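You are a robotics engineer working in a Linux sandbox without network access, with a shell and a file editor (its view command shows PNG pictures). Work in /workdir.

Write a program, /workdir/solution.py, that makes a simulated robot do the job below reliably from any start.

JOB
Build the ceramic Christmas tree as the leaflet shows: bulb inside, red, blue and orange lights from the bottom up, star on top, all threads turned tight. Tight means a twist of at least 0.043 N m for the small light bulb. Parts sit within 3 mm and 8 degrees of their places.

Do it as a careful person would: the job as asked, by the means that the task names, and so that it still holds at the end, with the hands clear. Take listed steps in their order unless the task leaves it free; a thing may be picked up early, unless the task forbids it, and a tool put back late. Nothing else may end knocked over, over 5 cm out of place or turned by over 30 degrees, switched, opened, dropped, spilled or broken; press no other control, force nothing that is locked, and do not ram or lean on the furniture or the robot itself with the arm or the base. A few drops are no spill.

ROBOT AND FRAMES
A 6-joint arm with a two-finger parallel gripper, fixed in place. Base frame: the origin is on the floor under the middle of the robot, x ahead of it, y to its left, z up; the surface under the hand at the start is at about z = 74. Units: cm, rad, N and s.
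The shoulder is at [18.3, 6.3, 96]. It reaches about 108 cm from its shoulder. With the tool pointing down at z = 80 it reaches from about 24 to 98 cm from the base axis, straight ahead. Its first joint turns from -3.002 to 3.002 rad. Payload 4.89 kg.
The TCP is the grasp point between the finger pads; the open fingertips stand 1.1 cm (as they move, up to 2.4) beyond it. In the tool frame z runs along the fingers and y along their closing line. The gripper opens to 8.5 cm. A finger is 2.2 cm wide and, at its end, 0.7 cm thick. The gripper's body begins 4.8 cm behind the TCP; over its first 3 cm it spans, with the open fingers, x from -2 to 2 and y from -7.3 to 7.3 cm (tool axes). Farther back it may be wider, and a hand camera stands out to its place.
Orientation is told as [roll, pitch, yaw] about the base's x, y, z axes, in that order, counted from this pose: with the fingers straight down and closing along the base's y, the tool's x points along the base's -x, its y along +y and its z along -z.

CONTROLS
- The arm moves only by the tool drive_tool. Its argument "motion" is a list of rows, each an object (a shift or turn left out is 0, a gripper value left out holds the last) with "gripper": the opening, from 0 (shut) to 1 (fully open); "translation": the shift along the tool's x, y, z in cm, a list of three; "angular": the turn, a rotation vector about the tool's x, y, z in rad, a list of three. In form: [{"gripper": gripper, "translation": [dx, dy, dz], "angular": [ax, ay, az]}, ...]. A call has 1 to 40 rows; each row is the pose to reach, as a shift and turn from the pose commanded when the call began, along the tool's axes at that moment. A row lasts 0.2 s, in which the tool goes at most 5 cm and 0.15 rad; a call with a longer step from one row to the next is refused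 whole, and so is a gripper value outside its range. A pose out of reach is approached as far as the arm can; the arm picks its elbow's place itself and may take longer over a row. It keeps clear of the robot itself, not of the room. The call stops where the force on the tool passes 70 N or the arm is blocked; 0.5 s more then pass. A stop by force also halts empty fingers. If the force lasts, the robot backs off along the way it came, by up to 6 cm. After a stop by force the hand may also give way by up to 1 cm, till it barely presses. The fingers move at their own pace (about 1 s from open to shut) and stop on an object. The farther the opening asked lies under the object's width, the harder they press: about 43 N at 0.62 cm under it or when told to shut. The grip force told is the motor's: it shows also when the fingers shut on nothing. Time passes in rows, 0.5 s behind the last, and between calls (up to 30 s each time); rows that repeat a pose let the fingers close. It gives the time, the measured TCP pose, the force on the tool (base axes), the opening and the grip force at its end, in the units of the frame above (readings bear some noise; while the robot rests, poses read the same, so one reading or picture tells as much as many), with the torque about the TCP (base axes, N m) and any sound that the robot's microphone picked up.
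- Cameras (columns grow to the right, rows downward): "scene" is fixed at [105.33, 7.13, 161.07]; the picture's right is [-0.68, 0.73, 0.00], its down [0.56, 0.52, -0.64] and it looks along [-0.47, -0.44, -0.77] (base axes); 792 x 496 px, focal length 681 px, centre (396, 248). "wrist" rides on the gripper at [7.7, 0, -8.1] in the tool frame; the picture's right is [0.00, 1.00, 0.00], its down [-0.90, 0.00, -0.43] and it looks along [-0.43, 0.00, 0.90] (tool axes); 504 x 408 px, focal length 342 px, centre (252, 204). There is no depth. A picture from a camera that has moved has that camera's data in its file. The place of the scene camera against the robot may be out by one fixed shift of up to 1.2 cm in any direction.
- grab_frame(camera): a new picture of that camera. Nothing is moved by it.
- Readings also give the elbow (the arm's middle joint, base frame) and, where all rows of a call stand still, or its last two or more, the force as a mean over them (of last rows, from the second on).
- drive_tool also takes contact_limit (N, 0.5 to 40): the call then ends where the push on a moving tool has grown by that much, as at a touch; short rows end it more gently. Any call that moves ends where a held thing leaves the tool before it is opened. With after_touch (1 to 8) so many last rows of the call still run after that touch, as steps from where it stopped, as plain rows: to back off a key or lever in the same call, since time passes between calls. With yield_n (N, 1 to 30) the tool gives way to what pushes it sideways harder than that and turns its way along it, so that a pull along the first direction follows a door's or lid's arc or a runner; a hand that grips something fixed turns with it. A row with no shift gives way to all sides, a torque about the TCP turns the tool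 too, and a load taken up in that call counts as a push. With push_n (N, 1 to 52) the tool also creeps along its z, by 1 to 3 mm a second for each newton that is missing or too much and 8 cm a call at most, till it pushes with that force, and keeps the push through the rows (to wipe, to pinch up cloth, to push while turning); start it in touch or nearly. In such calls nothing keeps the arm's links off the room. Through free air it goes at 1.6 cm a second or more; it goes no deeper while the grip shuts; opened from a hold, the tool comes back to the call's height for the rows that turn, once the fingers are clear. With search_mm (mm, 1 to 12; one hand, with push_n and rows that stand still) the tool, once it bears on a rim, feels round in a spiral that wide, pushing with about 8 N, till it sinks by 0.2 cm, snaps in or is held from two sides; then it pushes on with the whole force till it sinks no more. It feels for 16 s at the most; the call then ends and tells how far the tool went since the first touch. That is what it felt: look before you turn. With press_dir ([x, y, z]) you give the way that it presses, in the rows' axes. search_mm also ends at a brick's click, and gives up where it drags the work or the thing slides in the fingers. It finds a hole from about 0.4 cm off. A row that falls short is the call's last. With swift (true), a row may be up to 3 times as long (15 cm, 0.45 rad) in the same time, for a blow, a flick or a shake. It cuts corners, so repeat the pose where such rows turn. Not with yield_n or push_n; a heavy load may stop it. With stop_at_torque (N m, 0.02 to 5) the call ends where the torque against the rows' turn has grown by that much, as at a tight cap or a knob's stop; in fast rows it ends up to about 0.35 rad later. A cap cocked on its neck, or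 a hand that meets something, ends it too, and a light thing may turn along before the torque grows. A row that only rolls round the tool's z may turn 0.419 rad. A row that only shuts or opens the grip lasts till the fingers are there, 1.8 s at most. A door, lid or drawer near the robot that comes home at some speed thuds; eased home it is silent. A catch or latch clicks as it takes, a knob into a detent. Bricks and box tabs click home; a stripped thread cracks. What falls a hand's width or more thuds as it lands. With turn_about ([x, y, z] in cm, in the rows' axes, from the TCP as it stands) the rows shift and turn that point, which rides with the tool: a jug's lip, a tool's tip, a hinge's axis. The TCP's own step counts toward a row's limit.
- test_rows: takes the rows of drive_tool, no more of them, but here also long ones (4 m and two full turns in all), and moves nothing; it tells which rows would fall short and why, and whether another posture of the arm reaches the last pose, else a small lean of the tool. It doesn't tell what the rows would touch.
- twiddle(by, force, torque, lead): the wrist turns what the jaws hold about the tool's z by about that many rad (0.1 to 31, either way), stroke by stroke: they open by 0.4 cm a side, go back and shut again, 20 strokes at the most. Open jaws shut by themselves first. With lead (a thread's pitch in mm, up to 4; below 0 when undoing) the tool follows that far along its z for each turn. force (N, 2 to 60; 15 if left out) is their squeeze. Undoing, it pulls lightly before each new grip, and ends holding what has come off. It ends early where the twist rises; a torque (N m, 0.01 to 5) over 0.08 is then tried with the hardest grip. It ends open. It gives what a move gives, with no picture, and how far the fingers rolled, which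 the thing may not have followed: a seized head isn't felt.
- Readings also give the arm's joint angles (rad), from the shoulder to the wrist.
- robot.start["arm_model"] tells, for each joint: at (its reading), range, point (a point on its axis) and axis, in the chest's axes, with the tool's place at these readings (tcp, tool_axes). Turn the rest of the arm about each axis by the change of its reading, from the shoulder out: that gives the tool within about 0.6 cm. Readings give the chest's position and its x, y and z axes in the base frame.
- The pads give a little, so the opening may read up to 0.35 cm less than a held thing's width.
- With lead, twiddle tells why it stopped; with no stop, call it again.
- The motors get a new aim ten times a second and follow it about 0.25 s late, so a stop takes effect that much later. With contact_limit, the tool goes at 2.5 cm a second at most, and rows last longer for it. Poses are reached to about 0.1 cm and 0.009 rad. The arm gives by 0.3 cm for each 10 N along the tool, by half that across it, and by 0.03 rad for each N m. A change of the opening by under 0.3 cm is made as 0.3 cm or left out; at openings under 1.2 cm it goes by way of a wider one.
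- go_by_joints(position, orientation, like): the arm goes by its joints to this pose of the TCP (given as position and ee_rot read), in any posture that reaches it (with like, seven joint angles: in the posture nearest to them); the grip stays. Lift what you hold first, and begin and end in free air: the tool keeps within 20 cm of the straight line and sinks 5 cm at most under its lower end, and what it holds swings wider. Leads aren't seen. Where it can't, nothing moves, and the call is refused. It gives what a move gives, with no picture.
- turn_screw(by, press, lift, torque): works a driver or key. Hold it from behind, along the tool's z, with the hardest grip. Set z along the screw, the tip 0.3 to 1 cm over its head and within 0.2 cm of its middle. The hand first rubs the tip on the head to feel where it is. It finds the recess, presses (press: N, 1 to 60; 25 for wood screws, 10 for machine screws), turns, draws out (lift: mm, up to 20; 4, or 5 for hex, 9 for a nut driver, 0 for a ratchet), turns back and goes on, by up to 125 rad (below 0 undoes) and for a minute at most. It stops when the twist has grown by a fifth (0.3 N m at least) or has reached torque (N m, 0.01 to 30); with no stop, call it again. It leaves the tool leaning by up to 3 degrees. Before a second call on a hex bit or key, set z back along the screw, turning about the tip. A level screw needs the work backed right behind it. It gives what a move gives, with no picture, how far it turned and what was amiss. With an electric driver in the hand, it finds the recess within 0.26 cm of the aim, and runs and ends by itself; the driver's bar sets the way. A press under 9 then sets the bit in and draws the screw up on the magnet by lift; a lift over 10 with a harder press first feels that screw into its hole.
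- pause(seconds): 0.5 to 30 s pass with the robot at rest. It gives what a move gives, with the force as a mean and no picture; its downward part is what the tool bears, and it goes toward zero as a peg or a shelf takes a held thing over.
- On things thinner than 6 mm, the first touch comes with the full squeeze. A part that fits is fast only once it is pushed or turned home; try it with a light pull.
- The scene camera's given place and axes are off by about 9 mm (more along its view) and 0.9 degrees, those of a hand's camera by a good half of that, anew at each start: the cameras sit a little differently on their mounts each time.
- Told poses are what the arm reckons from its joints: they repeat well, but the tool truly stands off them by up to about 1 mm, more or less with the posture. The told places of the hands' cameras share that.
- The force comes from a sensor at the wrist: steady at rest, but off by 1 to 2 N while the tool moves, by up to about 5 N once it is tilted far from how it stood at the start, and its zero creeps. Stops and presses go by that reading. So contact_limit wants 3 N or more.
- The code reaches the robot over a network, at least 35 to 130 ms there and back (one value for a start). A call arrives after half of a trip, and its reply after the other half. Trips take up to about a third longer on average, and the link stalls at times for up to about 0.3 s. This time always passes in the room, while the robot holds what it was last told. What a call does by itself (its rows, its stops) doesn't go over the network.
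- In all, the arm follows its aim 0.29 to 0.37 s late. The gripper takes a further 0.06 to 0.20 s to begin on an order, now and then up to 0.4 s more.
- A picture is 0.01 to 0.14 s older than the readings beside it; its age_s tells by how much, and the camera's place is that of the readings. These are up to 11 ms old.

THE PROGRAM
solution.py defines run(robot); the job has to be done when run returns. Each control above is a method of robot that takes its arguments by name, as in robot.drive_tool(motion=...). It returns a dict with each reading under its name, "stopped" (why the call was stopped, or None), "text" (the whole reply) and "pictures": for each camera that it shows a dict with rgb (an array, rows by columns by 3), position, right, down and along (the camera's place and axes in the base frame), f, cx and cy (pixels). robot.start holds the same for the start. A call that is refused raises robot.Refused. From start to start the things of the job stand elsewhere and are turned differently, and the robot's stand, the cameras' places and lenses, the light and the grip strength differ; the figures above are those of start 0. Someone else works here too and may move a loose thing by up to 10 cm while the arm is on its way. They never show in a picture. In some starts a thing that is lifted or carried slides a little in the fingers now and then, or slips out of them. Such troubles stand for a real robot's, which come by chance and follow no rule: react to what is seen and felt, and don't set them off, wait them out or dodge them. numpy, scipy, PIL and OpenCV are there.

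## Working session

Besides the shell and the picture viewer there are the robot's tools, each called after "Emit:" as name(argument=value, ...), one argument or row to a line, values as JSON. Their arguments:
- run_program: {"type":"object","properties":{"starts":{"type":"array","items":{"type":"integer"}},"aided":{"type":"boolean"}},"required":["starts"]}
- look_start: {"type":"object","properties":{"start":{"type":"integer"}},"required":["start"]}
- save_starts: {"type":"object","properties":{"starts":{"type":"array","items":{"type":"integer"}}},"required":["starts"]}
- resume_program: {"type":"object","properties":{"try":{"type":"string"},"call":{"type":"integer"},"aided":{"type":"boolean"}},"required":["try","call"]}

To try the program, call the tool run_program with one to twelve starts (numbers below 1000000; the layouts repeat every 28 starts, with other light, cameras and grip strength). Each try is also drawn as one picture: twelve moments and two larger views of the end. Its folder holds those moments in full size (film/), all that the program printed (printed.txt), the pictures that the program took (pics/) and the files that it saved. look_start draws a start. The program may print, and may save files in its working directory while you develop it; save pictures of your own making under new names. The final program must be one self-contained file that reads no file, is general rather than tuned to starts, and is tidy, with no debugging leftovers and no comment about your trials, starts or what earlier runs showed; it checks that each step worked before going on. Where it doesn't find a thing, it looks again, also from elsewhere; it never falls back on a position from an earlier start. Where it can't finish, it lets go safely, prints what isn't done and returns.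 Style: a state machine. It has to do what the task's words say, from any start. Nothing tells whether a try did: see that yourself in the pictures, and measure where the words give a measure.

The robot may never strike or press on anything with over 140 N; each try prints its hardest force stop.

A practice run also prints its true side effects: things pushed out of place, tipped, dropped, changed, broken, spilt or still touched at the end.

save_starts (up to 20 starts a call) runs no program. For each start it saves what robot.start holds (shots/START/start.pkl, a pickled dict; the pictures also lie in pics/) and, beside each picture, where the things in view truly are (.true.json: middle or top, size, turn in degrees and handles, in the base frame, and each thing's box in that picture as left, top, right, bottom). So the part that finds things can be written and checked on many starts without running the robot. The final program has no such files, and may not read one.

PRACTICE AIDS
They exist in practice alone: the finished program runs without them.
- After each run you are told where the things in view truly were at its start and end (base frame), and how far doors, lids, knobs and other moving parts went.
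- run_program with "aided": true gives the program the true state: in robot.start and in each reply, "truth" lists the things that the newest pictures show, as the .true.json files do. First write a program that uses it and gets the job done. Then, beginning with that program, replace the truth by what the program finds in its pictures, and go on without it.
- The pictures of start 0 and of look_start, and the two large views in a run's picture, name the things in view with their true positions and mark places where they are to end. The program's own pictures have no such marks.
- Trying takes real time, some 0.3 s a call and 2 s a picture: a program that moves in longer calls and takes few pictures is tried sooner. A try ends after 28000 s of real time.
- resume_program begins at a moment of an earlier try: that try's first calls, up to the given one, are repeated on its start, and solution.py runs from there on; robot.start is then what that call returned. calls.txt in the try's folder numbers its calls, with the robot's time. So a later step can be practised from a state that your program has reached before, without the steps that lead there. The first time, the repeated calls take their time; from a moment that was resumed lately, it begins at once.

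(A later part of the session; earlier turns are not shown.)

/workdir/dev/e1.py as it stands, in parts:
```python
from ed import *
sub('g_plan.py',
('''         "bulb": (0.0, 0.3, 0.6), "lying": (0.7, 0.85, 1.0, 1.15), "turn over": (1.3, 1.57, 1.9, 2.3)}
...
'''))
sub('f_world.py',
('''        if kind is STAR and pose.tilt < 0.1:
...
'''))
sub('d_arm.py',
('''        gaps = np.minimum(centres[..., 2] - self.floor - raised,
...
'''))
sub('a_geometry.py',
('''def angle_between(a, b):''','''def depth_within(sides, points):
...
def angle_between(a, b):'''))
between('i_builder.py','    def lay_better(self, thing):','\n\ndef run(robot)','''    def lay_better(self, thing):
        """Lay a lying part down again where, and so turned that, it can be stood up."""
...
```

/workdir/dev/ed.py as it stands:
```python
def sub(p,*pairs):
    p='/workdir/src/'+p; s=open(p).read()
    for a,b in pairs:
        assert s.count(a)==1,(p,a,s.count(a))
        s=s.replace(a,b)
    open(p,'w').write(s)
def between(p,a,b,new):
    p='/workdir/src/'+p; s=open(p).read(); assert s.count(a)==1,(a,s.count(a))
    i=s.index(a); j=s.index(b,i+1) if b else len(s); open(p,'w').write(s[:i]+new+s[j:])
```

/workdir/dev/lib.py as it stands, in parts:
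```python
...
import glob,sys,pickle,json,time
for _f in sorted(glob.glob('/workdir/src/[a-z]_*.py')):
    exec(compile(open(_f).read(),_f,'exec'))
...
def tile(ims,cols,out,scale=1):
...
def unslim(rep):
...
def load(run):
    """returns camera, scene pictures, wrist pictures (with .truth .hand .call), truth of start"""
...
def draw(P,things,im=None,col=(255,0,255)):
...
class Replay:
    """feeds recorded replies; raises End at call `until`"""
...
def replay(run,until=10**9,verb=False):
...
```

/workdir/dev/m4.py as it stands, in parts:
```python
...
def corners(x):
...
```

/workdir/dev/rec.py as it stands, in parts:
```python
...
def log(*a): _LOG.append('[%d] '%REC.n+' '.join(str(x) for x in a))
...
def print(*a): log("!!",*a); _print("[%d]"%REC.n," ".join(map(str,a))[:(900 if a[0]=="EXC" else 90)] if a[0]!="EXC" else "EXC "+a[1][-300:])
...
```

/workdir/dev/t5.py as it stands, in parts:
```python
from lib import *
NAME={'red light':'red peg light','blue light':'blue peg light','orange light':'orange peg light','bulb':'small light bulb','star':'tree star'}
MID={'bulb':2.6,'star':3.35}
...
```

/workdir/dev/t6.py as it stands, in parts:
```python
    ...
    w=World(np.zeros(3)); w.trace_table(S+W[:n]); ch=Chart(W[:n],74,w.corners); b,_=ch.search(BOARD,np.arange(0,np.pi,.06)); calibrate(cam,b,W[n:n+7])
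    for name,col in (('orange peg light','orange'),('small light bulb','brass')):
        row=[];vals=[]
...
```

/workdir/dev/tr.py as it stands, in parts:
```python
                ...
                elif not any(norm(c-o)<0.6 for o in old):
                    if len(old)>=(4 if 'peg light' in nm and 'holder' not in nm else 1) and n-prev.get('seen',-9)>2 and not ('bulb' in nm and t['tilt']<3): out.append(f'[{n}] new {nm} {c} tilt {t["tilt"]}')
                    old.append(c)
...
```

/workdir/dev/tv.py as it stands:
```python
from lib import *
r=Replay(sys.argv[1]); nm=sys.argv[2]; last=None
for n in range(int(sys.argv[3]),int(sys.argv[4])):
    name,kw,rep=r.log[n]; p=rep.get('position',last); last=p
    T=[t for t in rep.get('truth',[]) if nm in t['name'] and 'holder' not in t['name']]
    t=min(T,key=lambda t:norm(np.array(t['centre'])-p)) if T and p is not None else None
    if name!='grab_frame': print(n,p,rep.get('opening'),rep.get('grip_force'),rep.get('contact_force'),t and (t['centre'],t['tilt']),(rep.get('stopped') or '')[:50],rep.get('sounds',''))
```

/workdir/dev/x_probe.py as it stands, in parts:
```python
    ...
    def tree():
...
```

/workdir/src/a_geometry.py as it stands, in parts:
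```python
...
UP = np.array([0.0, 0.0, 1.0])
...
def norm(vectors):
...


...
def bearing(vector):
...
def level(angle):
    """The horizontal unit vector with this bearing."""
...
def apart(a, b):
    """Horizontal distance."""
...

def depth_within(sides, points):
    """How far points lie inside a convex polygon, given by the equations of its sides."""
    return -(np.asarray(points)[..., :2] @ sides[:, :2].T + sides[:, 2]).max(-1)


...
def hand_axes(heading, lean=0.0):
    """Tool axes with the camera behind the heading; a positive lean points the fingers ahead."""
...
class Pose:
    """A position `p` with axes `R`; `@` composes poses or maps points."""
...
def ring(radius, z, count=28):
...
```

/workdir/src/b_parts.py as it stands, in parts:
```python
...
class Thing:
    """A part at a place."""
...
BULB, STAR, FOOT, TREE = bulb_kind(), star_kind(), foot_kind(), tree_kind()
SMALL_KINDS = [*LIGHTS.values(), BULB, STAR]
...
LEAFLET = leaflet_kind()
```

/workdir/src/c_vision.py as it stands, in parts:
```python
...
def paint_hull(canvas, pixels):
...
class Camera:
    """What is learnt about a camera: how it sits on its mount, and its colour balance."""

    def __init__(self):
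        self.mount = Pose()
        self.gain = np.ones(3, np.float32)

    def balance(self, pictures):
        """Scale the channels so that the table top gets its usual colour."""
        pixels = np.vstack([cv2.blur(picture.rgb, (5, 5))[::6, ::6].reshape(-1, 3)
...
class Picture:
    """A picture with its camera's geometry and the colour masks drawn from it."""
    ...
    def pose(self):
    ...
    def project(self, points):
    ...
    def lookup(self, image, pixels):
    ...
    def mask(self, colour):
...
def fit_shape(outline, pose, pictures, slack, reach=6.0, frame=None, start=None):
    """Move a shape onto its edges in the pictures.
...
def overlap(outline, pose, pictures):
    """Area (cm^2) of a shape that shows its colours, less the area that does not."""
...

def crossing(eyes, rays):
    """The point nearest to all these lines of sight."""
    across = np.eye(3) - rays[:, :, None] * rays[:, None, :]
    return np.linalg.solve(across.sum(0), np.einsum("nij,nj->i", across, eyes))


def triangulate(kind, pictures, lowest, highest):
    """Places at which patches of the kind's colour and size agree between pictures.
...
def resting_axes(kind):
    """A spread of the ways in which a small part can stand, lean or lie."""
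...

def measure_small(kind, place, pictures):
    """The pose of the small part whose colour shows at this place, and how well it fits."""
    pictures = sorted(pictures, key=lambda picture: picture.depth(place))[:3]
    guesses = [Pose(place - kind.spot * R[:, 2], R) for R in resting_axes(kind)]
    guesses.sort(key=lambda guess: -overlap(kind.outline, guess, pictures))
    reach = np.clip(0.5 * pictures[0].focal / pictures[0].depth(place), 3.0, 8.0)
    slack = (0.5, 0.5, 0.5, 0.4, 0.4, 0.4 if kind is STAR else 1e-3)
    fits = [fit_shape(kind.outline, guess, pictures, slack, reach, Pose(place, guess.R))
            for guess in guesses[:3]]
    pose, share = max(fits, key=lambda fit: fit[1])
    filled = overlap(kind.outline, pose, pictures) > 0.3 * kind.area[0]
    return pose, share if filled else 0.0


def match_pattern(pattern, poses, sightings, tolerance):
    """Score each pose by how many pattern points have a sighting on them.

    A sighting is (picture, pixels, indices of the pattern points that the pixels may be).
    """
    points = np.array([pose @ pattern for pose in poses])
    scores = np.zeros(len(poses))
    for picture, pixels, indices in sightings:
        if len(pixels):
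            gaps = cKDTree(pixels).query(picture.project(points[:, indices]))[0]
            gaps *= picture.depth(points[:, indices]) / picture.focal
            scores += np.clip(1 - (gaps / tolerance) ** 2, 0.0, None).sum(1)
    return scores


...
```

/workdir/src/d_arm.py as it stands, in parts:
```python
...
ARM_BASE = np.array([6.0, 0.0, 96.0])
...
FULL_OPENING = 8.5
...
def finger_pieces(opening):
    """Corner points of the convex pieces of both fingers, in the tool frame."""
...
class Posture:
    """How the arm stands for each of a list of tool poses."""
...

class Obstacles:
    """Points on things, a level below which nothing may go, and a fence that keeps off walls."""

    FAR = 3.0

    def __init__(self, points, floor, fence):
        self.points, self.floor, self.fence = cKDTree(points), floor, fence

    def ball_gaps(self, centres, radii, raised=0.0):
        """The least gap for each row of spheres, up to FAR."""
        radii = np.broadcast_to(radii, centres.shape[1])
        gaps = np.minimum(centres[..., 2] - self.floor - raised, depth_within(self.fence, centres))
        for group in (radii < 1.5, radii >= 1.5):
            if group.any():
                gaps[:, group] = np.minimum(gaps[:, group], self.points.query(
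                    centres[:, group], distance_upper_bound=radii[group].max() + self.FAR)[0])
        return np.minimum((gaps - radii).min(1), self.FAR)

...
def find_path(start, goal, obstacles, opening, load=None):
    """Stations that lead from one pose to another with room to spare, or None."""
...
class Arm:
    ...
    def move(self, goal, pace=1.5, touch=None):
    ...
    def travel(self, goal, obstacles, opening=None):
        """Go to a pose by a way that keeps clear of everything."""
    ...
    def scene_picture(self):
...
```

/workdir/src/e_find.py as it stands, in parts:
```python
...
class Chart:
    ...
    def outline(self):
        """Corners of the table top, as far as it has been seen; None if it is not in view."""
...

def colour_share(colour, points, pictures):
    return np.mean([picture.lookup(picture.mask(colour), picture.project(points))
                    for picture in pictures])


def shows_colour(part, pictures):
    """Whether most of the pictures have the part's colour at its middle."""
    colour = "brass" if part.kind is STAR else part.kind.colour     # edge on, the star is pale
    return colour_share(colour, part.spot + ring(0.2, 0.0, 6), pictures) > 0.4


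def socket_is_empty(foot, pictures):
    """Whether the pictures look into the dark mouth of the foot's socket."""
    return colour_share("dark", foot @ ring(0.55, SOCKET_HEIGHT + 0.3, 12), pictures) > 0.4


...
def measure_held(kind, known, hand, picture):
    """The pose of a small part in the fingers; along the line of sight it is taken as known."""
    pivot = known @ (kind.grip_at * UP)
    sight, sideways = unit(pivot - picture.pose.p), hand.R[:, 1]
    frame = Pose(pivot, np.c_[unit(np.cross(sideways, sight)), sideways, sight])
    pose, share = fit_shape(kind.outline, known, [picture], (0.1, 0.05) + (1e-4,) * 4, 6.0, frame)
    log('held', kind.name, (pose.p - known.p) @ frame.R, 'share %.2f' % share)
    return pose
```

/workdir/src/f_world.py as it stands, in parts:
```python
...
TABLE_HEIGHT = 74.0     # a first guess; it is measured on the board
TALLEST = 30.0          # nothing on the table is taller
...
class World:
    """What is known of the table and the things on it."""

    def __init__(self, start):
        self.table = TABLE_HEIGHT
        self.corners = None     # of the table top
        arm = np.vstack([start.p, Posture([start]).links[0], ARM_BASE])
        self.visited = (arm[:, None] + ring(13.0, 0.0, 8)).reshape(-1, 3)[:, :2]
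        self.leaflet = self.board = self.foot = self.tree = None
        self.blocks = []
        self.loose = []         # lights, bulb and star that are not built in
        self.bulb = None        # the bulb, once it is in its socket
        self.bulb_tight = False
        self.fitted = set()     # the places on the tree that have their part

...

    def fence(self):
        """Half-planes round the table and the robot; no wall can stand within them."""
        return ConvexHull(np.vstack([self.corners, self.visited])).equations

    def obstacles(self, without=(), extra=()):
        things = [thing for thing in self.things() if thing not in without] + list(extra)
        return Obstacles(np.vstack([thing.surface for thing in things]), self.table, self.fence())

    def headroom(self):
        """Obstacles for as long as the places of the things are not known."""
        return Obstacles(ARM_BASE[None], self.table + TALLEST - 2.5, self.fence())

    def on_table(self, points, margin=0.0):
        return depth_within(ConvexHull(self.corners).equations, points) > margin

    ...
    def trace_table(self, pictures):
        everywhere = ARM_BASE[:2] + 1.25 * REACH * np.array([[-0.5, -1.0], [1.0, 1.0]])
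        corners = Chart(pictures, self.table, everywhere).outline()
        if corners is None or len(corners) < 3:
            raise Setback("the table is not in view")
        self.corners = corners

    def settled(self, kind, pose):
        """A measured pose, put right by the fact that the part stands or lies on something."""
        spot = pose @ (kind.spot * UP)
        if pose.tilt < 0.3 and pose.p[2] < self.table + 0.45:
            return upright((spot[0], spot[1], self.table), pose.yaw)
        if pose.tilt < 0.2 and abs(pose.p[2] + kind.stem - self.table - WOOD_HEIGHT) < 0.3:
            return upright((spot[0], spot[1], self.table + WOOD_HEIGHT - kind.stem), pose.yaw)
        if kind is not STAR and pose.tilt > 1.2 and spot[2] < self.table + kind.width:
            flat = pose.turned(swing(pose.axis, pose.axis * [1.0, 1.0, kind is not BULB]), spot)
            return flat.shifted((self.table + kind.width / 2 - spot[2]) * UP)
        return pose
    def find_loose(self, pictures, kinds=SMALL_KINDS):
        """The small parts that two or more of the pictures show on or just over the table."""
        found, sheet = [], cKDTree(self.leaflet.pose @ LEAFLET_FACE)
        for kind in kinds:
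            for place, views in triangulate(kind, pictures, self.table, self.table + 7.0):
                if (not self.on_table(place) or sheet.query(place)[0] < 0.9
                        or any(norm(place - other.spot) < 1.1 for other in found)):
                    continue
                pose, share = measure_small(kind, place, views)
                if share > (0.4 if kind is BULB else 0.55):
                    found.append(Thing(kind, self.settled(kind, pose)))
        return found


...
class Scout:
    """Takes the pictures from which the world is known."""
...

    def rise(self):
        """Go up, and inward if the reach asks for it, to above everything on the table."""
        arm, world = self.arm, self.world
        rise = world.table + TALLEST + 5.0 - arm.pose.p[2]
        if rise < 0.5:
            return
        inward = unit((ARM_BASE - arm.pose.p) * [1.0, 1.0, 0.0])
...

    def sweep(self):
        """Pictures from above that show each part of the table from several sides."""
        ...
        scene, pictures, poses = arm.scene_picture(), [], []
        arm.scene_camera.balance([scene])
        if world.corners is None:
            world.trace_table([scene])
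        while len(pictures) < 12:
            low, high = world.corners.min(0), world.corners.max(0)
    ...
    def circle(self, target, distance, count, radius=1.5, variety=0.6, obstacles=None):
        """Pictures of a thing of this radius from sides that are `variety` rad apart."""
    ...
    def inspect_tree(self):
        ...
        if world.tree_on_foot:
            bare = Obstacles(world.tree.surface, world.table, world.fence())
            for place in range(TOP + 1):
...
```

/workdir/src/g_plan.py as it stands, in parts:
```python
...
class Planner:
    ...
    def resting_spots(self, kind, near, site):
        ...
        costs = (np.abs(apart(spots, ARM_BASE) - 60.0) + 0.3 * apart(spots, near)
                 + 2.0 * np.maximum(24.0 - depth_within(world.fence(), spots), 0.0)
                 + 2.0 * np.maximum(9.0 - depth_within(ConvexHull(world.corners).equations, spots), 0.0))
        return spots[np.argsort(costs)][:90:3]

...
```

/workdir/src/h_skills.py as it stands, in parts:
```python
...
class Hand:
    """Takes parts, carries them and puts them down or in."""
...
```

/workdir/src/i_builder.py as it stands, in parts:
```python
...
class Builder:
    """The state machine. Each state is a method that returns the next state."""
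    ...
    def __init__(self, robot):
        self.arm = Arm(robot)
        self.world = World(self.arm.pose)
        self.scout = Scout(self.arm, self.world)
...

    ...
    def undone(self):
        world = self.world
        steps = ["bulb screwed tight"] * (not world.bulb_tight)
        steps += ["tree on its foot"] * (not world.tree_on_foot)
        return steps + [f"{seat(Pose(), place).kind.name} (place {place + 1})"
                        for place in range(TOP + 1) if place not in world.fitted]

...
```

View /tmp/a.png

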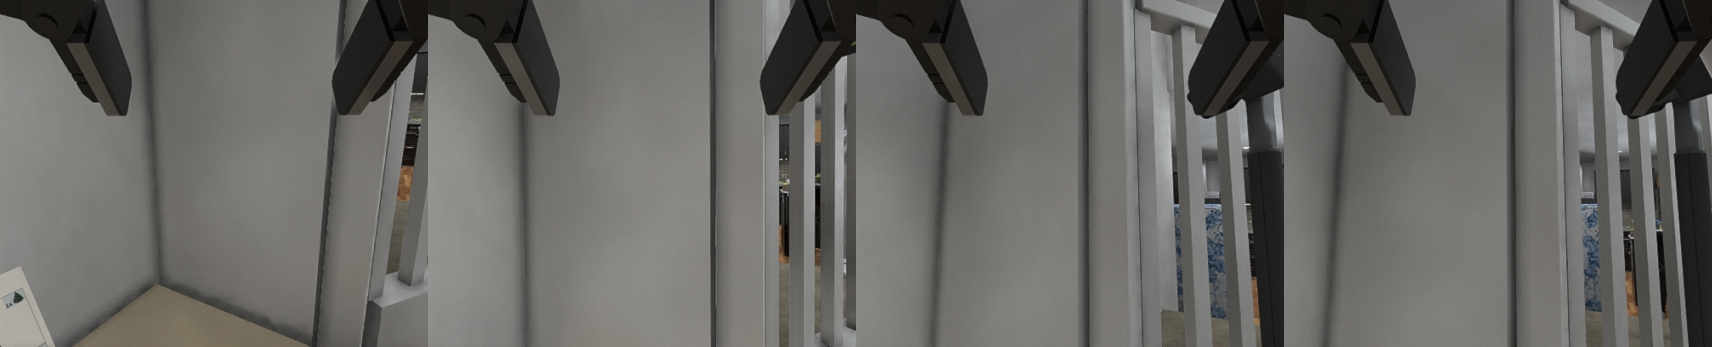

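```bash
cd /workdir/dev; cp -r ../src ../tmp/src_020; cat > e2.py <<'E'
from ed import *
sub('d_arm.py',
('''class Obstacles:
    """Points on things, a level below which nothing may go, and a fence that keeps off walls."""
''','''class Fence:
    """The part of the floor plan in which no wall can stand: a union of convex areas."""

    CELL, MARGIN = 0.5, 1.0
    CORNER = ARM_BASE[:2] - 160.0

    def __init__(self, *areas):
        plan = np.zeros((640, 640), np.uint8)
        for points in areas:
            paint_hull(plan, (points - self.CORNER) / self.CELL)
        inside, outside = (cv2.distanceTransform(part, cv2.DIST_L2, 5) for part in (plan, 1 - plan))
        self.depths = (inside - outside) * self.CELL - self.MARGIN

    def depth(self, points):
        cells = np.clip((points[..., :2] - self.CORNER) / self.CELL + 0.5, 0, 639).astype(int)
        return self.depths[cells[..., 1], cells[..., 0]]


class Obstacles:
    """Points on things, a level below which nothing may go, and a fence that keeps off walls."""
'''),
('depth_within(self.fence, centres)','self.fence.depth(centres)'))
sub('a_geometry.py',
('''def depth_within(sides, points):
    """How far points lie inside a convex polygon, given by the equations of its sides."""
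''','''def depth_within(corners, points):
    """How far points lie inside a convex polygon."""
    sides = ConvexHull(corners).equations
'''))
sub('f_world.py',
('''    def __init__(self, start):
        self.table = TABLE_HEIGHT
        self.corners = None     # of the table top
        arm = np.vstack([start.p, Posture([start]).links[0], ARM_BASE])
        self.visited = (arm[:, None] + ring(13.0, 0.0, 8)).reshape(-1, 3)[:, :2]
''','''    def __init__(self):
        self.table = TABLE_HEIGHT
        self.corners = None     # of the table top
        self.stand = (ARM_BASE + ring(25.0, 0.0))[:, :2]    # round the room that the robot takes
        self.fence = None
'''),
('''    def fence(self):
        """Half-planes round the table and the robot; no wall can stand within them."""
        return ConvexHull(np.vstack([self.corners, self.visited])).equations

''',''),
('self.table, self.fence())\n\n    def headroom','self.table, self.fence)\n\n    def headroom'),
('TALLEST - 2.5, self.fence())','TALLEST - 2.5, self.fence)'),
('depth_within(ConvexHull(self.corners).equations, points)','depth_within(self.corners, points)'),
('world.table, world.fence())','world.table, world.fence)'),
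('''        self.corners = corners

''','''        self.corners = corners
        self.draw_fence()

    def draw_fence(self):
        """Walls may stand anywhere but over the table and between its front and the robot."""
        hull = ConvexHull(self.corners)
        lengths = norm(np.diff(self.corners[hull.simplices], axis=1))[:, 0]
        front = hull.equations[np.argmax(lengths * (hull.equations @ [*ARM_BASE[:2], 1.0] > 0))]
        edge = self.corners[self.corners @ front[:2] + front[2] > -4.0]
        self.fence = Fence(self.corners, np.vstack([edge, self.stand]))

'''))
between('f_world.py','    def rise(self):','    def sweep(self):','''    def leave_start(self):
        """Trace the table from afar, and draw the arm in from wherever a wall may be."""
        arm, world = self.arm, self.world
        scene = arm.scene_picture()
        arm.scene_camera.balance([scene])
        world.trace_table([scene])
        arm.move(self.place_above(arm.aim), 2.5)
        parts = np.vstack([arm.pose.p, Posture([arm.pose]).links[0]])
        world.stand = np.vstack([world.stand, *(parts[:, None] + ring(8.0, 0.0, 8))[..., :2]])
        world.draw_fence()

    def place_above(self, axes):
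        """A pose over everything on the table, drawn in as far as reach and walls ask for."""
        here, inward = self.arm.pose.p, -level(Posture([self.arm.pose]).pan[0])
        top = np.r_[here[:2], max(here[2], self.world.table + TALLEST + 5.0)]
        goals = [Pose(top + step * inward, axes)
                 for step in np.arange(0.0, max(apart(here, ARM_BASE) - 32.0, 1.0), 2.0)]
        gaps = self.world.headroom().gaps(goals, FULL_OPENING)
        return goals[np.argmax(np.minimum(gaps, 1.5) + np.minimum(Posture(goals).spare, 1.0))]

    def rise(self):
        """Go up to above everything on the table."""
        arm, world = self.arm, self.world
        if arm.pose.p[2] > world.table + TALLEST + 4.5:
            return
        goal = self.place_above(hand_axes(bearing(arm.pose.p - ARM_BASE)))
        if world.board is None or find_path(arm.pose, goal, world.obstacles(), arm.opening) is None:
            arm.move(self.place_above(arm.aim), 0.5, touch=10.0)
        else:
            arm.travel(goal, world.obstacles())

''')
sub('f_world.py',
('''        arm.scene_camera.balance([scene])
        if world.corners is None:
            world.trace_table([scene])
        while''','''        while'''),
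('''        world = self.world
        self.rise()
''','''        world = self.world
        if world.corners is None:
            self.leave_start()
        self.rise()
'''))
sub('g_plan.py',
('''24.0 - depth_within(world.fence(), spots)''','''24.0 - world.fence.depth(spots)'''),
('depth_within(ConvexHull(world.corners).equations, spots)','depth_within(world.corners, spots)'))
sub('i_builder.py',('World(self.arm.pose)','World()'))
E
python e2.py; grep -n "fence" ../src/*.py | grep "fence()"; cat > q6.py <<'E'
from lib import *
ims=[]
for s in range(28):
    st=pickle.load(open(f'/workdir/shots/{s}/start.pkl','rb'))
    class R:
        start=st
        def grab_frame(s,camera): return st
    b=Builder(R())
    def mv(goal,pace=0,touch=None): b.arm.pose=goal
    p0=b.arm.pose; b.arm.move=mv
    b.scout.leave_start()
    print(s,(b.arm.pose.p-p0.p).round(),b.world.headroom().gaps([p0,b.arm.pose],8.5),end=' | ')
    if s in(1,4,12,25,27,9,15,16):
        d=b.world.fence.depths; im=np.dstack([(d>0)*120]*3).astype(np.uint8)
        for P,c in((p0,(255,0,0)),(b.arm.pose,(0,255,0))):
            for q in list(Posture([P]).links[0])+[P.p]: cv2.circle(im,tuple(((q[:2]-Fence.CORNER)*2).astype(int)),11,c,1)
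        ims.append(im[90:480,240:640][::-1])
tile(ims,4,'/tmp/a.png',0.7)
E
python q6.py
```

```text
../src/f_world.py:82:        self.draw_fence()
../src/f_world.py:149:        world.draw_fence()
0 [0. 0. 5.] [1.28 3.  ] | 1 [ 6. 21.  0.] [-13.9  -1.7] | 2 [0. 0. 3.] [2.99 3.  ] | 3 [0. 0. 4.] [2.36 3.  ] | 4 [-19.   7.   2.] [-0.85  0.75] | 5 [-1.  2.  4.] [2.63 3.  ] | 6 [ 4. 13.  2.] [-13.1  -2. ] | 7 [-23.   7.   2.] [-5.85 -0.85] | 8 [-16.  15.   7.] [-7.5  2.1] | 9 [-12.   2.   0.] [-3.35 -1.15] | 10 [-17.  10.   9.] [-2.67  1.05] | 11 [0. 0. 5.] [1.55 3.  ] | 12 [0. 0. 0.] [3. 3.] | 13 [0. 0. 4.] [1.98 3.  ] | 14 [1. 4. 4.] [-5.2 -1.7] | 15 [-5. 15.  3.] [-6.9   1.29] | 16 [0. 0. 9.] [-3.1  3. ] | 17 [0. 0. 8.] [-1.75  3.  ] | 18 [0. 0. 2.] [3. 3.] | 19 [-13.   5.   3.] [0.25 1.05] | 20 [-9.  4.  6.] [-1.75 -0.45] | 21 [ 1. 12.  9.] [-5.4  1.7] | 22 [0. 0. 9.] [-2.84  3.  ] | 23 [-6. 17.  5.] [-0.61  2.39] | 24 [0. 0. 8.] [-1.35  3.  ] | 25 [0. 0. 8.] [-1.53  3.  ] | 26 [ 1.  4. 10.] [-5.45 -1.3 ] | 27 [-28.  -3.  22.] [-21.15  -1.25] | 
```

View /tmp/a.png

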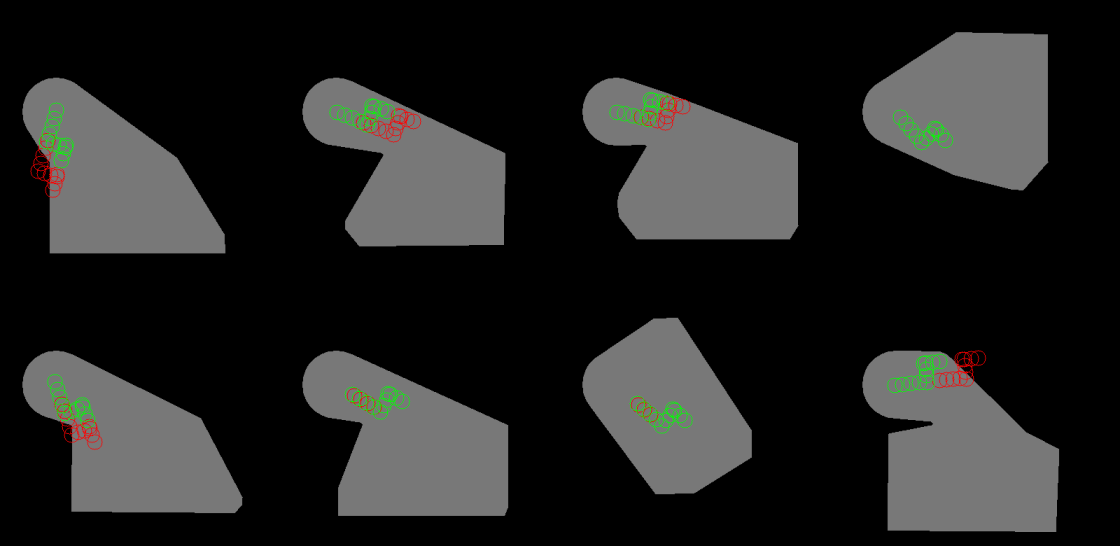

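```bash
cd /workdir/dev; python - <<'E'
from ed import *
sub('f_world.py',('front[2] > -4.0]','front[2] > -10.0]'))
E
cat > q6.py <<'E'
from lib import *
for s in range(28):
    st=pickle.load(open(f'/workdir/shots/{s}/start.pkl','rb'))
    class R:
        start=st
        def grab_frame(s,camera): return st
    b=Builder(R())
    def mv(goal,pace=0,touch=None): b.arm.pose=goal
    p0=b.arm.pose; b.arm.move=mv
    b.scout.leave_start()
    res=[]
    def tr(goal,ob,op=None):
        res.append(find_path(b.arm.pose,goal,ob,8.5) is not None)
        if len(res)>=6: raise End
    b.arm.travel=tr
    class P: pose=Pose((0,0,0))
    b.arm.picture=lambda:P; b.scout.calibrated=True
    try: b.scout.sweep()
    except End: pass
    print(s,'%.1f'%b.world.headroom().gaps([b.arm.pose],8.5)[0],sum(res),len(res),end=' | ')
E
python q6.py
```

```text
0 3.0 6 6 | 1 -1.7 6 6 | 2 3.0 6 6 | 3 3.0 6 6 | 4 0.7 1 1 | 5 3.0 6 6 | 6 -2.0 6 6 | 7 -0.9 5 6 | 8 2.1 1 1 | 9 -1.2 5 6 | 10 1.0 6 6 | 11 3.0 6 6 | 12 3.0 6 6 | 13 3.0 6 6 | 14 -1.7 6 6 | 15 1.3 6 6 | 16 3.0 6 6 | 17 3.0 6 6 | 18 3.0 6 6 | 19 1.0 6 6 | 20 -0.5 4 6 | 21 1.7 6 6 | 22 3.0 6 6 | 23 2.4 6 6 | 24 3.0 6 6 | 25 3.0 6 6 | 26 -1.3 5 6 | 27 -1.2 4 6 | 
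```

```bash
cd /workdir/dev; cat > lib_old.py <<'E'
"""lib with an older source snapshot: SRC env"""
import os
exec(open('/workdir/dev/lib.py').read().replace('/workdir/src/',os.environ['SRC']+'/'))
E
for s in 10 18 3 7 6; do echo == $s; grep -v "STATE\|held" ../runs/020_start$s/log.txt | awk -F'[][]' '$2<=300' | grep -v "light lean" | cut -c1-150 | head -24; done
```

```text
== 10
[51] site [ 62.25 -54.5   73.97] foot [ 64.31 -59.07  73.99]
[101] set_down foot [0.03 0.02 0.04] tilt 0.00 F [ 0.5 -1.1 -5.8]
[126] insert bulb lean 0.85 miss [0. 0.] sunk 1.45/0.90 now [ 0.   -0.03] tilt 0.00 F [ 0.54  0.26 -0.09]
[127] !! insert_bulb: the bulb does not go into its place
[130] set_down bulb [0.   0.06 0.04] tilt 1.57 F [0.8 1.5 1.2]
[188] insert bulb lean 0.85 miss [0. 0.] sunk 1.47/0.90 now [-0.02 -0.04] tilt 0.00 F [ 0.24 -0.12 -0.34]
[189] !! insert_bulb: the bulb does not go into its place
[192] set_down bulb [ 0.05  0.04 -0.  ] tilt 1.57 F [0.9 1.  1.2]
[245] set_down bulb [ 0.04  0.08 -0.1 ] tilt 1.57 F [ 0.5 -0.1  0. ]
[247] !! insert_bulb: no place to look from
[296] !! insert_bulb: the hole is not where it was
[299] set_down bulb [ 0.08 -0.05  0.02] tilt 1.57 F [-0.8 -1.5  1.3]
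== 18
[53] site [ 64.25 -51.    73.98] foot [ 70.56 -51.72  74.04]
[87] set_down foot [-0.03 -0.    0.07] tilt 0.00 F [ 1.   0.2 -5.5]
[100] !! insert_bulb: the bulb is not where it was
[151] set_down bulb [ 0.02 -0.06 -0.06] tilt 1.57 F [0.1 0.8 0.6]
[153] !! insert_bulb: no place to look from
[211] insert bulb lean 0.85 miss [0. 0.] sunk 0.82/0.90 now [-0.05 -0.01] tilt 0.00 F [-0.1 -0.2  1.5]
[226] twiddle 6.004 None [-0.04 -0.04 -0.14] [-0.03, -0.07, 0.01]
[227] twiddle 6.004 None [ 0.   -0.05 -0.39] [0.02, -0.06, 0.0]
[228] twiddle 6.004 None [-0.02 -0.03 -0.55] [0.01, -0.1, 0.0]
[229] twiddle 0.559 the twist at the wrist rose to the torque asked for [-0.03 -0.02 -0.55] [0.0, -0.05, 0.01]
[256] insert tree lean 0.8 miss [0. 0.] sunk 1.12/1.15 now [-0.   -0.04] tilt 0.00 F [-0.1  0.3 -1.1]
[268] tree on foot [0.02 0.   3.51] tilt 0.002
== 3
[48] site [ 63.25 -51.    73.98] foot [ 67.23 -50.89  74.01]
[100] set_down foot [0.04 0.03 0.05] tilt 0.00 F [-0.8 -0.6 -4.7]
[123] set_down bulb [-0.1  -0.02 -0.1 ] tilt 1.57 F [0.2 0.6 0.3]
[130] !! insert_bulb: the bulb is not where it was
[178] set_down bulb [ 0.02 -0.05 -0.1 ] tilt 1.57 F [0.7 0.7 1.3]
[185] !! insert_bulb: the bulb is not where it was
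[235] set_down bulb [ 0.02 -0.03 -0.09] tilt 1.57 F [0.8 1.  1. ]
[253] insert bulb lean 0.85 miss [0. 0.] sunk 0.76/0.90 now [0.   0.09] tilt 0.00 F [ 0.8  3.1 -0.4]
[268] twiddle 6.004 None [-0.04  0.06 -0.14] [0.03, -0.11, 0.0]
[269] twiddle 6.004 None [-0.04  0.06 -0.34] [0.0, -0.09, 0.0]
[270] twiddle 6.004 None [-0.04  0.06 -0.51] [-0.07, -0.1, -0.01]
[271] twiddle 0.628 the twist at the wrist rose to the torque asked for [-0.01  0.04 -0.5 ] [-0.1, -0.17, -0.01]
[299] insert tree lean 0.8 miss [0. 0.] sunk 1.14/1.15 now [ 0.04 -0.  ] tilt 0.00 F [ 0.9  1.  -4.3]
== 7
[51] site [ 63.75 -51.    73.97] foot [ 66.78 -50.54  73.96]
[63] set_down foot [ 0.06 -0.01  0.01] tilt 0.00 F [ 0.4  0.8 -4.4]
[86] set_down bulb [ 0.04  0.04 -0.11] tilt 1.57 F [ 0.5 -0.5  1.8]
[93] !! insert_bulb: the bulb is not where it was
[146] insert bulb lean 0.85 miss [0. 0.] sunk 0.82/0.90 now [0.01 0.03] tilt 0.00 F [2.2 0.7 0.7]
[161] twiddle 6.004 None [-0.04 -0.04 -0.18] [0.04, 0.12, 0.01]
[162] twiddle 6.004 None [-0.04 -0.05 -0.41] [-0.04, 0.1, 0.01]
[163] twiddle 6.004 None [ 0.01  0.01 -0.61] [0.06, 0.09, 0.02]
[164] twiddle 0.559 the twist at the wrist rose to the torque asked for [ 0.03 -0.05 -0.58] [-0.06, 0.09, 0.01]
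[191] insert tree lean 0.8 miss [0. 0.] sunk 1.16/1.15 now [ 0.03 -0.02] tilt 0.00 F [ 2.8  1.1 -2.1]
[203] tree on foot [ 0.06 -0.02  3.53] tilt 0.000
== 6
[52] site [ 62.25 -46.    73.96] foot [ 67.88 -45.61  73.99]
[63] set_down foot [-0.07  0.03  0.05] tilt 0.01 F [-0.8  0.  -5.3]
[72] !! insert_bulb: the bulb is not to be seen
[109] !! insert_bulb: the hand does not get at the bulb
[148] !! insert_bulb: the hand does not get at the bulb
[153] !! survey: the arm stopped: stopped in row 8: the arm was blocked (forearm on something outside); the commanded pose is now the measured one
[153] !! Not done: bulb screwed tight, tree on its foot, red light (place 1), red light (place 2), red light (place 3), red light (place 4), blue ligh
```

```bash
cd /workdir/dev; export SRC=/workdir/tmp/src_020; cat > q7.py <<'E'
from lib_old import *
import lib_old as lib
ims=[]
old=Hand.last_look
def new(s,thing):
    r=s.arm.robot; n=r.n+1
    P=Picture(unslim(r.log[n][2])['pictures']['wrist'],s.arm.camera,[s.arm.pose@p for p in finger_pieces(s.arm.opening)])
    if thing.kind is BULB:
        pose,share=fit_shape(BULB.outline,thing.pose,[P],(0.15,0.15,0.02,0.02,0.02,1e-3),8.0,Pose(thing.grip_point))
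        T=[t for t in r.log[n][2]['truth'] if 'bulb' in t['name'] and 'holder' not in t['name']]
        print(n,'est',thing.pose@(2.6*UP),'%.0f'%np.degrees(bearing(thing.pose.axis)),'true',T and (T[0]['centre'],T[0]['yaw']),'share %.2f'%share,pose.p-thing.pose.p,'hand tilt %.2f'%(np.pi-s.arm.pose.tilt))
        u=P.project(thing.spot).astype(int); im=draw(P,[thing]); u=np.clip(u,70,[434,338]); ims.append(cv2.resize(im[u[1]-70:u[1]+70,u[0]-70:u[0]+70],None,fx=2,fy=2,interpolation=cv2.INTER_CUBIC))
    return old(s,thing)
Hand.last_look=new
for run,n in (('020_start3',131),('020_start7',94),('020_start18',101),('020_start10',128)):
    print(run); replay(run,n)
tile(ims,6,'/tmp/a.png')
E
python q7.py; python tv.py 020_start10 bulb 114 127 | cut -c1-170
```

```text
020_start3
116 est [ 62.43 -65.31  75.08] -69 true ([62.3, -65.2, 75.1], 111.0) share 0.76 [ 0.01 -0.01 -0.01] hand tilt 0.33
insert_bulb: the bulb is not where it was
020_start7
79 est [ 49.34 -63.97  75.07] -94 true ([49.3, -63.9, 75.1], 86.0) share 0.72 [0.   0.01 0.01] hand tilt 0.33
insert_bulb: the bulb is not where it was
020_start18
insert_bulb: the bulb is not where it was
020_start10
118 est [ 28.96 -85.79  75.07] 80 true ([29.3, -84.4, 75.1], 80.0) share 0.56 [ 0.    0.   -0.01] hand tilt 0.72
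insert_bulb: the bulb does not go into its place
115 [28.91, -85.87, 83.33] 3.24 0.0 [0.4, 0.3, -0.5] ([29.3, -84.4, 75.1], 90)  
116 [29.12, -83.97, 82.33] 3.24 0.1 [0.3, 1.3, 0.4] ([29.3, -84.4, 75.1], 90)  
117 [29.22, -84.31, 82.1] 3.24 0.1 [0.7, 1.5, -0.3] ([29.3, -84.4, 75.1], 90)  
119 [29.24, -84.3, 80.78] 3.24 0.1 [0.7, 1.2, 0.4] ([29.3, -84.4, 75.1], 90)  
120 [29.19, -84.23, 76.63] 3.24 0.1 [0.7, 1.7, 0.3] ([29.3, -84.4, 75.1], 90)  
121 [29.19, -84.24, 76.64] 2.2 17.5 [0.5, 1.0, 0.4] ([29.2, -84.4, 75.1], 90)  
122 [29.24, -84.23, 82.07] 2.2 17.5 [1.1, 1.7, -0.5] ([29.2, -84.4, 80.5], 90)  
123 [61.41, -53.18, 86.39] 2.2 17.2 [0.1, -0.1, -0.1] ([62.3, -54.5, 86.3], 180)  
125 [61.42, -53.07, 84.5] 2.2 17.5 [0.1, -0.1, 0.0] ([62.3, -54.4, 84.4], 180)  
126 [61.44, -53.15, 82.46] 2.2 17.1 [0.5, 0.3, -0.3] ([62.3, -54.5, 82.3], 180)  
```

View /tmp/a.png

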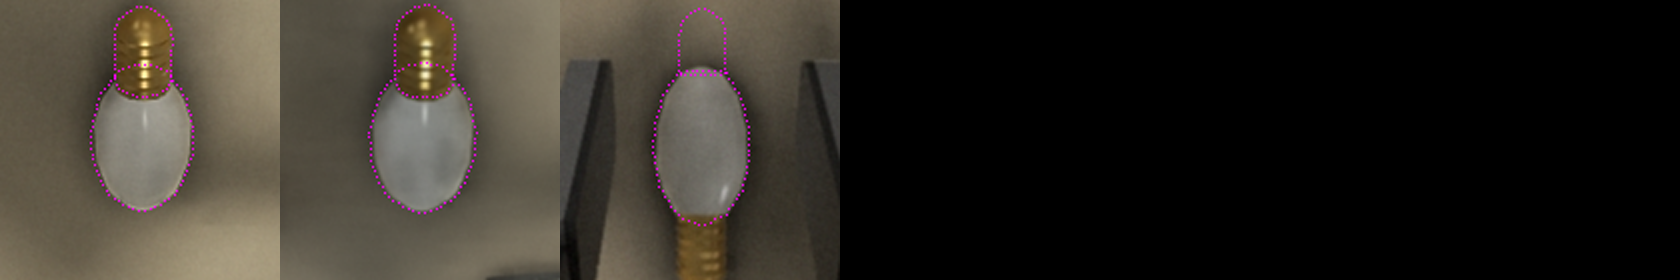

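```bash
cd /workdir/dev; export SRC=/workdir/tmp/src_020; cat > q8.py <<'E'
from lib_old import *
import lib_old as lib
ims=[]; data=[]
old=Scout.inspect
oldc=Scout.circle
last={}
def circle(s,*a,**k):
    last['p']=oldc(s,*a,**k); return last['p']
Scout.circle=circle
def new(s,thing):
    try: old(s,thing); ok=True
    except Setback as e: ok=False; err=e
    if thing.kind is BULB and (not ok or run=='020_start10') and 'p' in last:
        r=s.arm.robot; T=[t for t in r.log[r.n][2]['truth'] if 'bulb' in t['name'] and 'holder' not in t['name']]
        print(r.n,ok,'known',thing.spot,'true',T and (T[0]['centre'],T[0]['yaw']))
        for place,views in triangulate(BULB,last['p'],74,81):
            pose,share=measure_small(BULB,place,views); print('  cand',place,'share %.2f'%share,pose.axis)
        for P in last['p']:
            u=P.project(thing.spot).astype(int); u=np.clip(u,70,[434,338]); sl=np.s_[u[1]-70:u[1]+70,u[0]-70:u[0]+70]
            m=np.dstack([P.mask('brass'),P.mask('white'),P.mask('white')]).astype(np.uint8)*255
            ims.append(np.vstack([P.rgb[sl],m[sl]]))
    last.clear()
    if not ok: raise err
Scout.inspect=new
for run,n in (('020_start3',186),('020_start7',94),('020_start18',101),('020_start10',128)):
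    print(run); replay(run,n)
tile(ims,10,'/tmp/a.png',1.2)
E
python q8.py
```

```text
020_start3
130 False known [ 55.66 -36.02  75.08] true ([53.8, -36.6, 75.1], -137.0)
  cand [ 54.43 -37.23  75.18] share 0.87 [ 0.69 -0.73 -0.01]
insert_bulb: the bulb is not where it was
185 False known [ 55.77 -36.04  75.08] true ([53.7, -36.7, 75.1], 43.0)
  cand [ 54.37 -37.4   75.19] share 0.80 [ 0.69 -0.72 -0.06]
insert_bulb: the bulb is not where it was
020_start7
93 False known [ 97.33 -59.84  78.06] true ([51.3, -38.7, 75.1], 41.0)
insert_bulb: the bulb is not where it was
020_start18
100 False known [ 26.63 -48.08  75.08] true ([26.8, -43.3, 75.1], 7.0)
  cand [ 26.73 -42.45  75.3 ] share 0.81 [-0.15  0.99 -0.04]
insert_bulb: the bulb is not where it was
020_start10
114 True known [ 29.08 -85.1   75.07] true ([29.3, -84.4, 75.1], 80.0)
  cand [ 29.06 -85.13  75.25] share 0.56 [0.17 0.98 0.04]
insert_bulb: the bulb does not go into its place
```

View /tmp/a.png

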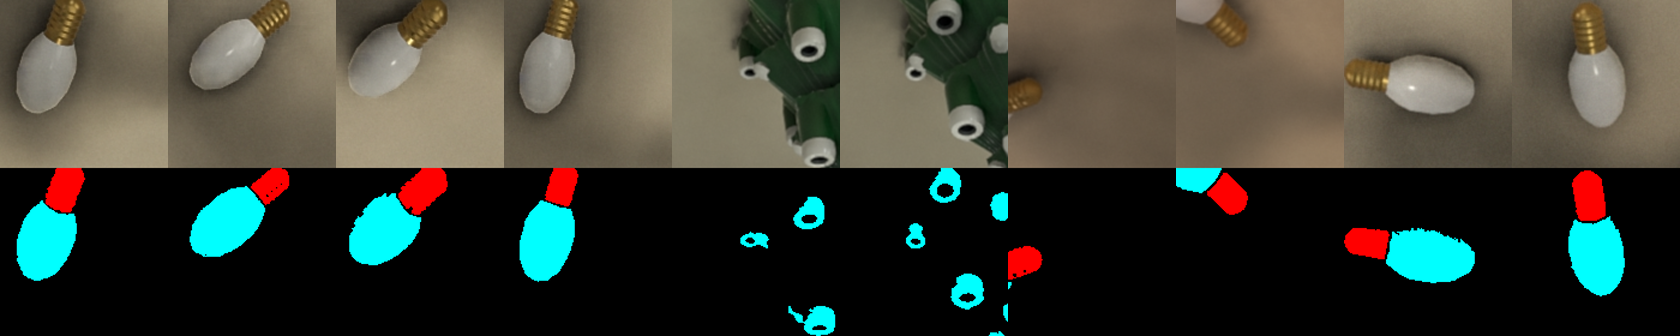

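```bash
cd /workdir/dev; export SRC=/workdir/tmp/src_020; cat > mkset.py <<'E'
"""dump find_loose inputs and in-hand looks of replayed aided runs"""
from lib_old import *
import lib_old as lib, os
def pack(P): return dict(rgb=cv2.imencode('.png',P.rgb)[1],told=(P.told.p,P.told.R),f=P.focal,centre=P.centre,hidden=np.packbits(P.hidden),mount=(P.camera.mount.p,P.camera.mount.R),gain=P.camera.gain)
oldf=World.find_loose; oldm=lib.measure_held; cur={}
def fl(s,pictures,*a):
    r=cur['r']; T={}
    k=r.n; c=0
    while c<len(pictures)+(1 if len(pictures)>2 else 0) and k>0:
        if r.log[k][0]=='grab_frame':
            c+=1
            for t in r.log[k][2].get('truth') or []: T[(t['name'],tuple(np.round(np.array(t['centre'])/1.5)))]=t
        k-=1
    out['loose'].append(dict(n=r.n,pics=[pack(P) for P in pictures],truth=list(T.values()),table=s.table,corners=s.corners,leaflet=(s.leaflet.pose.p,s.leaflet.pose.R),tree=s.tree and (s.tree.pose.p,s.tree.pose.R),foot=s.foot and (s.foot.pose.p,s.foot.pose.R)))
    return oldf(s,pictures,*a)
def mh(kind,known,hand,P):
    r=cur['r']; out['held'].append(dict(n=r.n,kind=kind.name,known=(known.p,known.R),hand=(hand.p,hand.R),pic=pack(P),truth=r.log[r.n][2].get('truth'),op=cur['b'].arm.opening,lean=cur['b'].hand.hold.lean))
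    return oldm(kind,known,hand,P)
World.find_loose=fl; lib.measure_held=mh
os.makedirs('/workdir/tmp/sets',exist_ok=True)
for run in sys.argv[1:]:
    out=dict(loose=[],held=[]); r=Replay(run); b=Builder(r); cur.update(r=r,b=b); VERB[0]=False
    try: b.run()
    except End: pass
    pickle.dump(out,open(f'/workdir/tmp/sets/{run}.pkl','wb')); print(run,r.n,len(r.log),len(out['loose']),len(out['held']),flush=True)
E
(python mkset.py 020_start10 020_start18 020_start3 020_start6 020_start7 019_start0 019_start4 > /tmp/m1.txt 2>&1 &
python mkset.py 020_start9 020_start11 019_start8 019_start17 019_start23 019_start25 018_start2 > /tmp/m2.txt 2>&1; wait); grep -h "^0\|DIV" /tmp/m1.txt /tmp/m2.txt
```

```text
020_start10 302 303 10 5
020_start18 844 845 22 40
020_start3 611 612 24 16
020_start6 153 154 5 0
020_start7 505 506 18 14
DIVERGED 348 drive_tool grab_frame
019_start0 348 640 11 9
DIVERGED 312 grab_frame drive_tool
019_start4 312 532 9 5
020_start9 423 424 15 14
020_start11 461 462 15 14
DIVERGED 281 grab_frame drive_tool
019_start8 281 522 9 7
DIVERGED 251 grab_frame drive_tool
019_start17 251 553 6 4
DIVERGED 284 grab_frame drive_tool
019_start23 284 507 9 7
DIVERGED 262 grab_frame drive_tool
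019_start25 262 501 8 5
```

```bash
cd /workdir/dev; cat > sets.py <<'E'
from lib import *
import lib
def unpack(d):
    cam=Camera(); cam.mount=Pose(*d['mount']); cam.gain=d['gain']; p,R=d['told']
    P=Picture(dict(rgb=cv2.imdecode(d['rgb'],1),position=p,right=R[:,0],down=R[:,1],along=R[:,2],f=d['f'],cx=d['centre'][0]+.5,cy=d['centre'][1]+.5),cam)
    P.hidden=np.unpackbits(d['hidden'])[:P.rgb.shape[0]*P.rgb.shape[1]].reshape(P.rgb.shape[:2])>0
    return P
def sets(what,pat='*'):
    for f in sorted(glob.glob(f'/workdir/tmp/sets/{pat}.pkl')):
        for d in pickle.load(open(f,'rb'))[what]: yield f.split('/')[-1][:-4],d
def world_of(d):
    w=World(); w.table=d['table']; w.corners=d['corners']; w.leaflet=Thing(LEAFLET,Pose(*d['leaflet']))
    w.tree=d['tree'] and Thing(TREE,Pose(*d['tree'])); w.foot=d['foot'] and Thing(FOOT,Pose(*d['foot'])); return w
NAMES={'bulb':'small light bulb','star':'tree star'}
def tname(k): return NAMES.get(k.name) or k.name.replace(' light',' peg light')
MID={'bulb':2.6,'star':3.35}
E
cat > q9.py <<'E'
from sets import *
for run,d in sets('loose','020_start10'):
    if d['n']!=114: continue
    pics=[unpack(p) for p in d['pics']]
    place,views=triangulate(BULB,pics,74,81)[0]
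    gs=[Pose(place-BULB.spot*R[:,2],R) for R in resting_axes(BULB)]
    gs.sort(key=lambda g:-overlap(BULB.outline,g,pics))
    for g in gs[:5]:
        p,s=fit_shape(BULB.outline,g,pics,(0.5,0.5,0.5,0.4,0.4,1e-3),8.0,Pose(place,g.R))
        print(g.axis,'%.2f'%overlap(BULB.outline,g,pics),'->',p.axis,'%.2f %.2f'%(s,overlap(BULB.outline,p,pics)))
E
python q9.py
```

```text
[ 0.   -0.56  0.83] 5.57 -> [-0.1  -0.84  0.53] 0.49 5.72
[0.4  0.4  0.83] 4.92 -> [0.17 0.98 0.04] 0.56 4.24
[ 0.4  -0.4   0.83] 4.71 -> [-0.02 -0.63  0.78] 0.41 5.84
[0. 0. 1.] 4.69 -> [ 0.   -0.38  0.93] 0.26 5.67
[ 0. -1.  0.] 4.67 -> [-0.17 -0.99 -0.01] 0.83 5.84
```

```bash
cd /workdir/dev; cat > e3.py <<'E'
from ed import *
between('c_vision.py','def measure_small(','def match_pattern','''def measure_small(kind, place, pictures, floor):
    """The pose of the small part whose colour shows at this place, and how well it fits."""
    pictures = sorted(pictures, key=lambda picture: picture.depth(place))[:3]
    guesses = [Pose(place - kind.spot * R[:, 2], R) for R in resting_axes(kind)]
    guesses = [guess for guess in guesses if (guess @ kind.surface)[:, 2].min() > floor - 0.9]
    guesses.sort(key=lambda guess: -overlap(kind.outline, guess, pictures))
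    reach = np.clip(0.5 * pictures[0].focal / pictures[0].depth(place), 3.0, 8.0)
    slack = (0.5, 0.5, 0.5, 0.4, 0.4, 0.4 if kind is STAR else 1e-3)
    fits = [fit_shape(kind.outline, guess, pictures, slack, reach, Pose(place, guess.R))
            for guess in guesses[:4]]
    fits = [fit for fit in fits if shows_colours(kind.outline, fit[0], pictures)]
    return max(fits, key=lambda fit: fit[1], default=(None, 0.0))


''')
sub('c_vision.py',('''def crossing(''','''def colour_share(colour, points, pictures):
    return np.mean([picture.lookup(picture.mask(colour), picture.project(points))
                    for picture in pictures])


def shows_colours(outline, pose, pictures):
    """Whether each colour of a shape is seen within its largest piece of that colour."""
    for colour, corners in {colour: corners for corners, colour in outline[::-1]}.items():
        inner = 0.5 * (corners + corners.mean(0))
        if colour_share(colour, pose @ inner, pictures) < 0.35:
            return False
    return True


def crossing('''))
between('e_find.py','def colour_share(','def shows_colour(','')
sub('f_world.py',('measure_small(kind, place, views)','measure_small(kind, place, views, self.table)'))
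E
python e3.py; cat > ev1.py <<'E'
from sets import *
from multiprocessing import Pool
def one(a):
    run,d=a; pics=[unpack(p) for p in d['pics']]; w=world_of(d); shares=[]
    old=lib.measure_small
    def ms(*a):
        r=old(*a); shares.append(r); return r
    lib.measure_small=ms
    F=w.find_loose(pics); lib.measure_small=old; out=[]; errs=[]
    T=[t for t in d['truth'] if t['name'] in map(tname,SMALL_KINDS) and t['centre'][2]<80.5]
    for f in F:
        c=f.pose@(MID.get(f.kind.name,1.9)*UP); cs=[t for t in T if t['name']==tname(f.kind)]
        t=min(cs,key=lambda t:norm(t['centre']-c),default=None)
        sh=min(shares,key=lambda r:9e9 if r[0] is None else norm(r[0]@(f.kind.spot*UP)-f.spot))[1]
        if t is None or norm(t['centre']-c)>2: out.append(f'FALSE {f.kind.name} {c} {sh:.2f}'); continue
        t['hit']=1; e=norm(t['centre']-c); errs.append((f.kind.name.split()[-1],len(pics)>2,e,sh))
        if e>0.4 or abs(np.degrees(f.pose.tilt)-t['tilt'])>12: out.append(f'OFF {f.kind.name} {c} {t["centre"]} tilt {np.degrees(f.pose.tilt):.0f}/{t["tilt"]} {sh:.2f}')
    if len(pics)>2: out+=[f'MISS {t["name"]} {t["centre"]} tilt {t["tilt"]}' for t in T if 'hit' not in t]
    return run,d['n'],len(pics),out,errs
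if __name__=='__main__':
    E=[]
    for run,n,k,out,errs in Pool(2).imap(one,sets('loose',sys.argv[1] if len(sys.argv)>1 else '*')):
        E+=errs
        if out: print(run,n,k,'; '.join(out))
    for kind in ('light','bulb','star'):
        for far in (0,1):
            e=np.array([x[2:] for x in E if x[0]==kind and x[1]==far])
            if len(e): print(kind,far,len(e),'err',np.percentile(e[:,0],[50,95,100]),'share',np.percentile(e[:,1],[0,5,50]))
E
time python ev1.py
```

```text
019_start4 270 14 FALSE bulb [ 45.48 -68.14  78.81] 0.52
020_start18 797 14 FALSE orange light [ 57.87 -49.43  79.36] 0.55
020_start3 158 13 FALSE orange light [ 31.59 -63.18  75.74] 0.96
020_start7 45 21 MISS tree star [44.8, -55.7, 78.1] tilt 0
020_start9 44 21 MISS tree star [50.6, -63.3, 78.1] tilt 0
light 0 203 err [0.09 0.16 0.25] share [0.82 0.9  0.99]
light 1 332 err [0.1  0.2  0.27] share [0.73 0.89 0.98]
bulb 0 25 err [0.09 0.23 0.3 ] share [0.72 0.74 0.84]
bulb 1 25 err [0.1  0.26 0.31] share [0.66 0.72 0.88]
star 0 9 err [0.08 0.16 0.17] share [0.65 0.67 0.78]
star 1 28 err [0.08 0.23 0.28] share [0.63 0.72 0.82]
real	0m59.139s
user	1m55.889s
sys	0m0.696s
```

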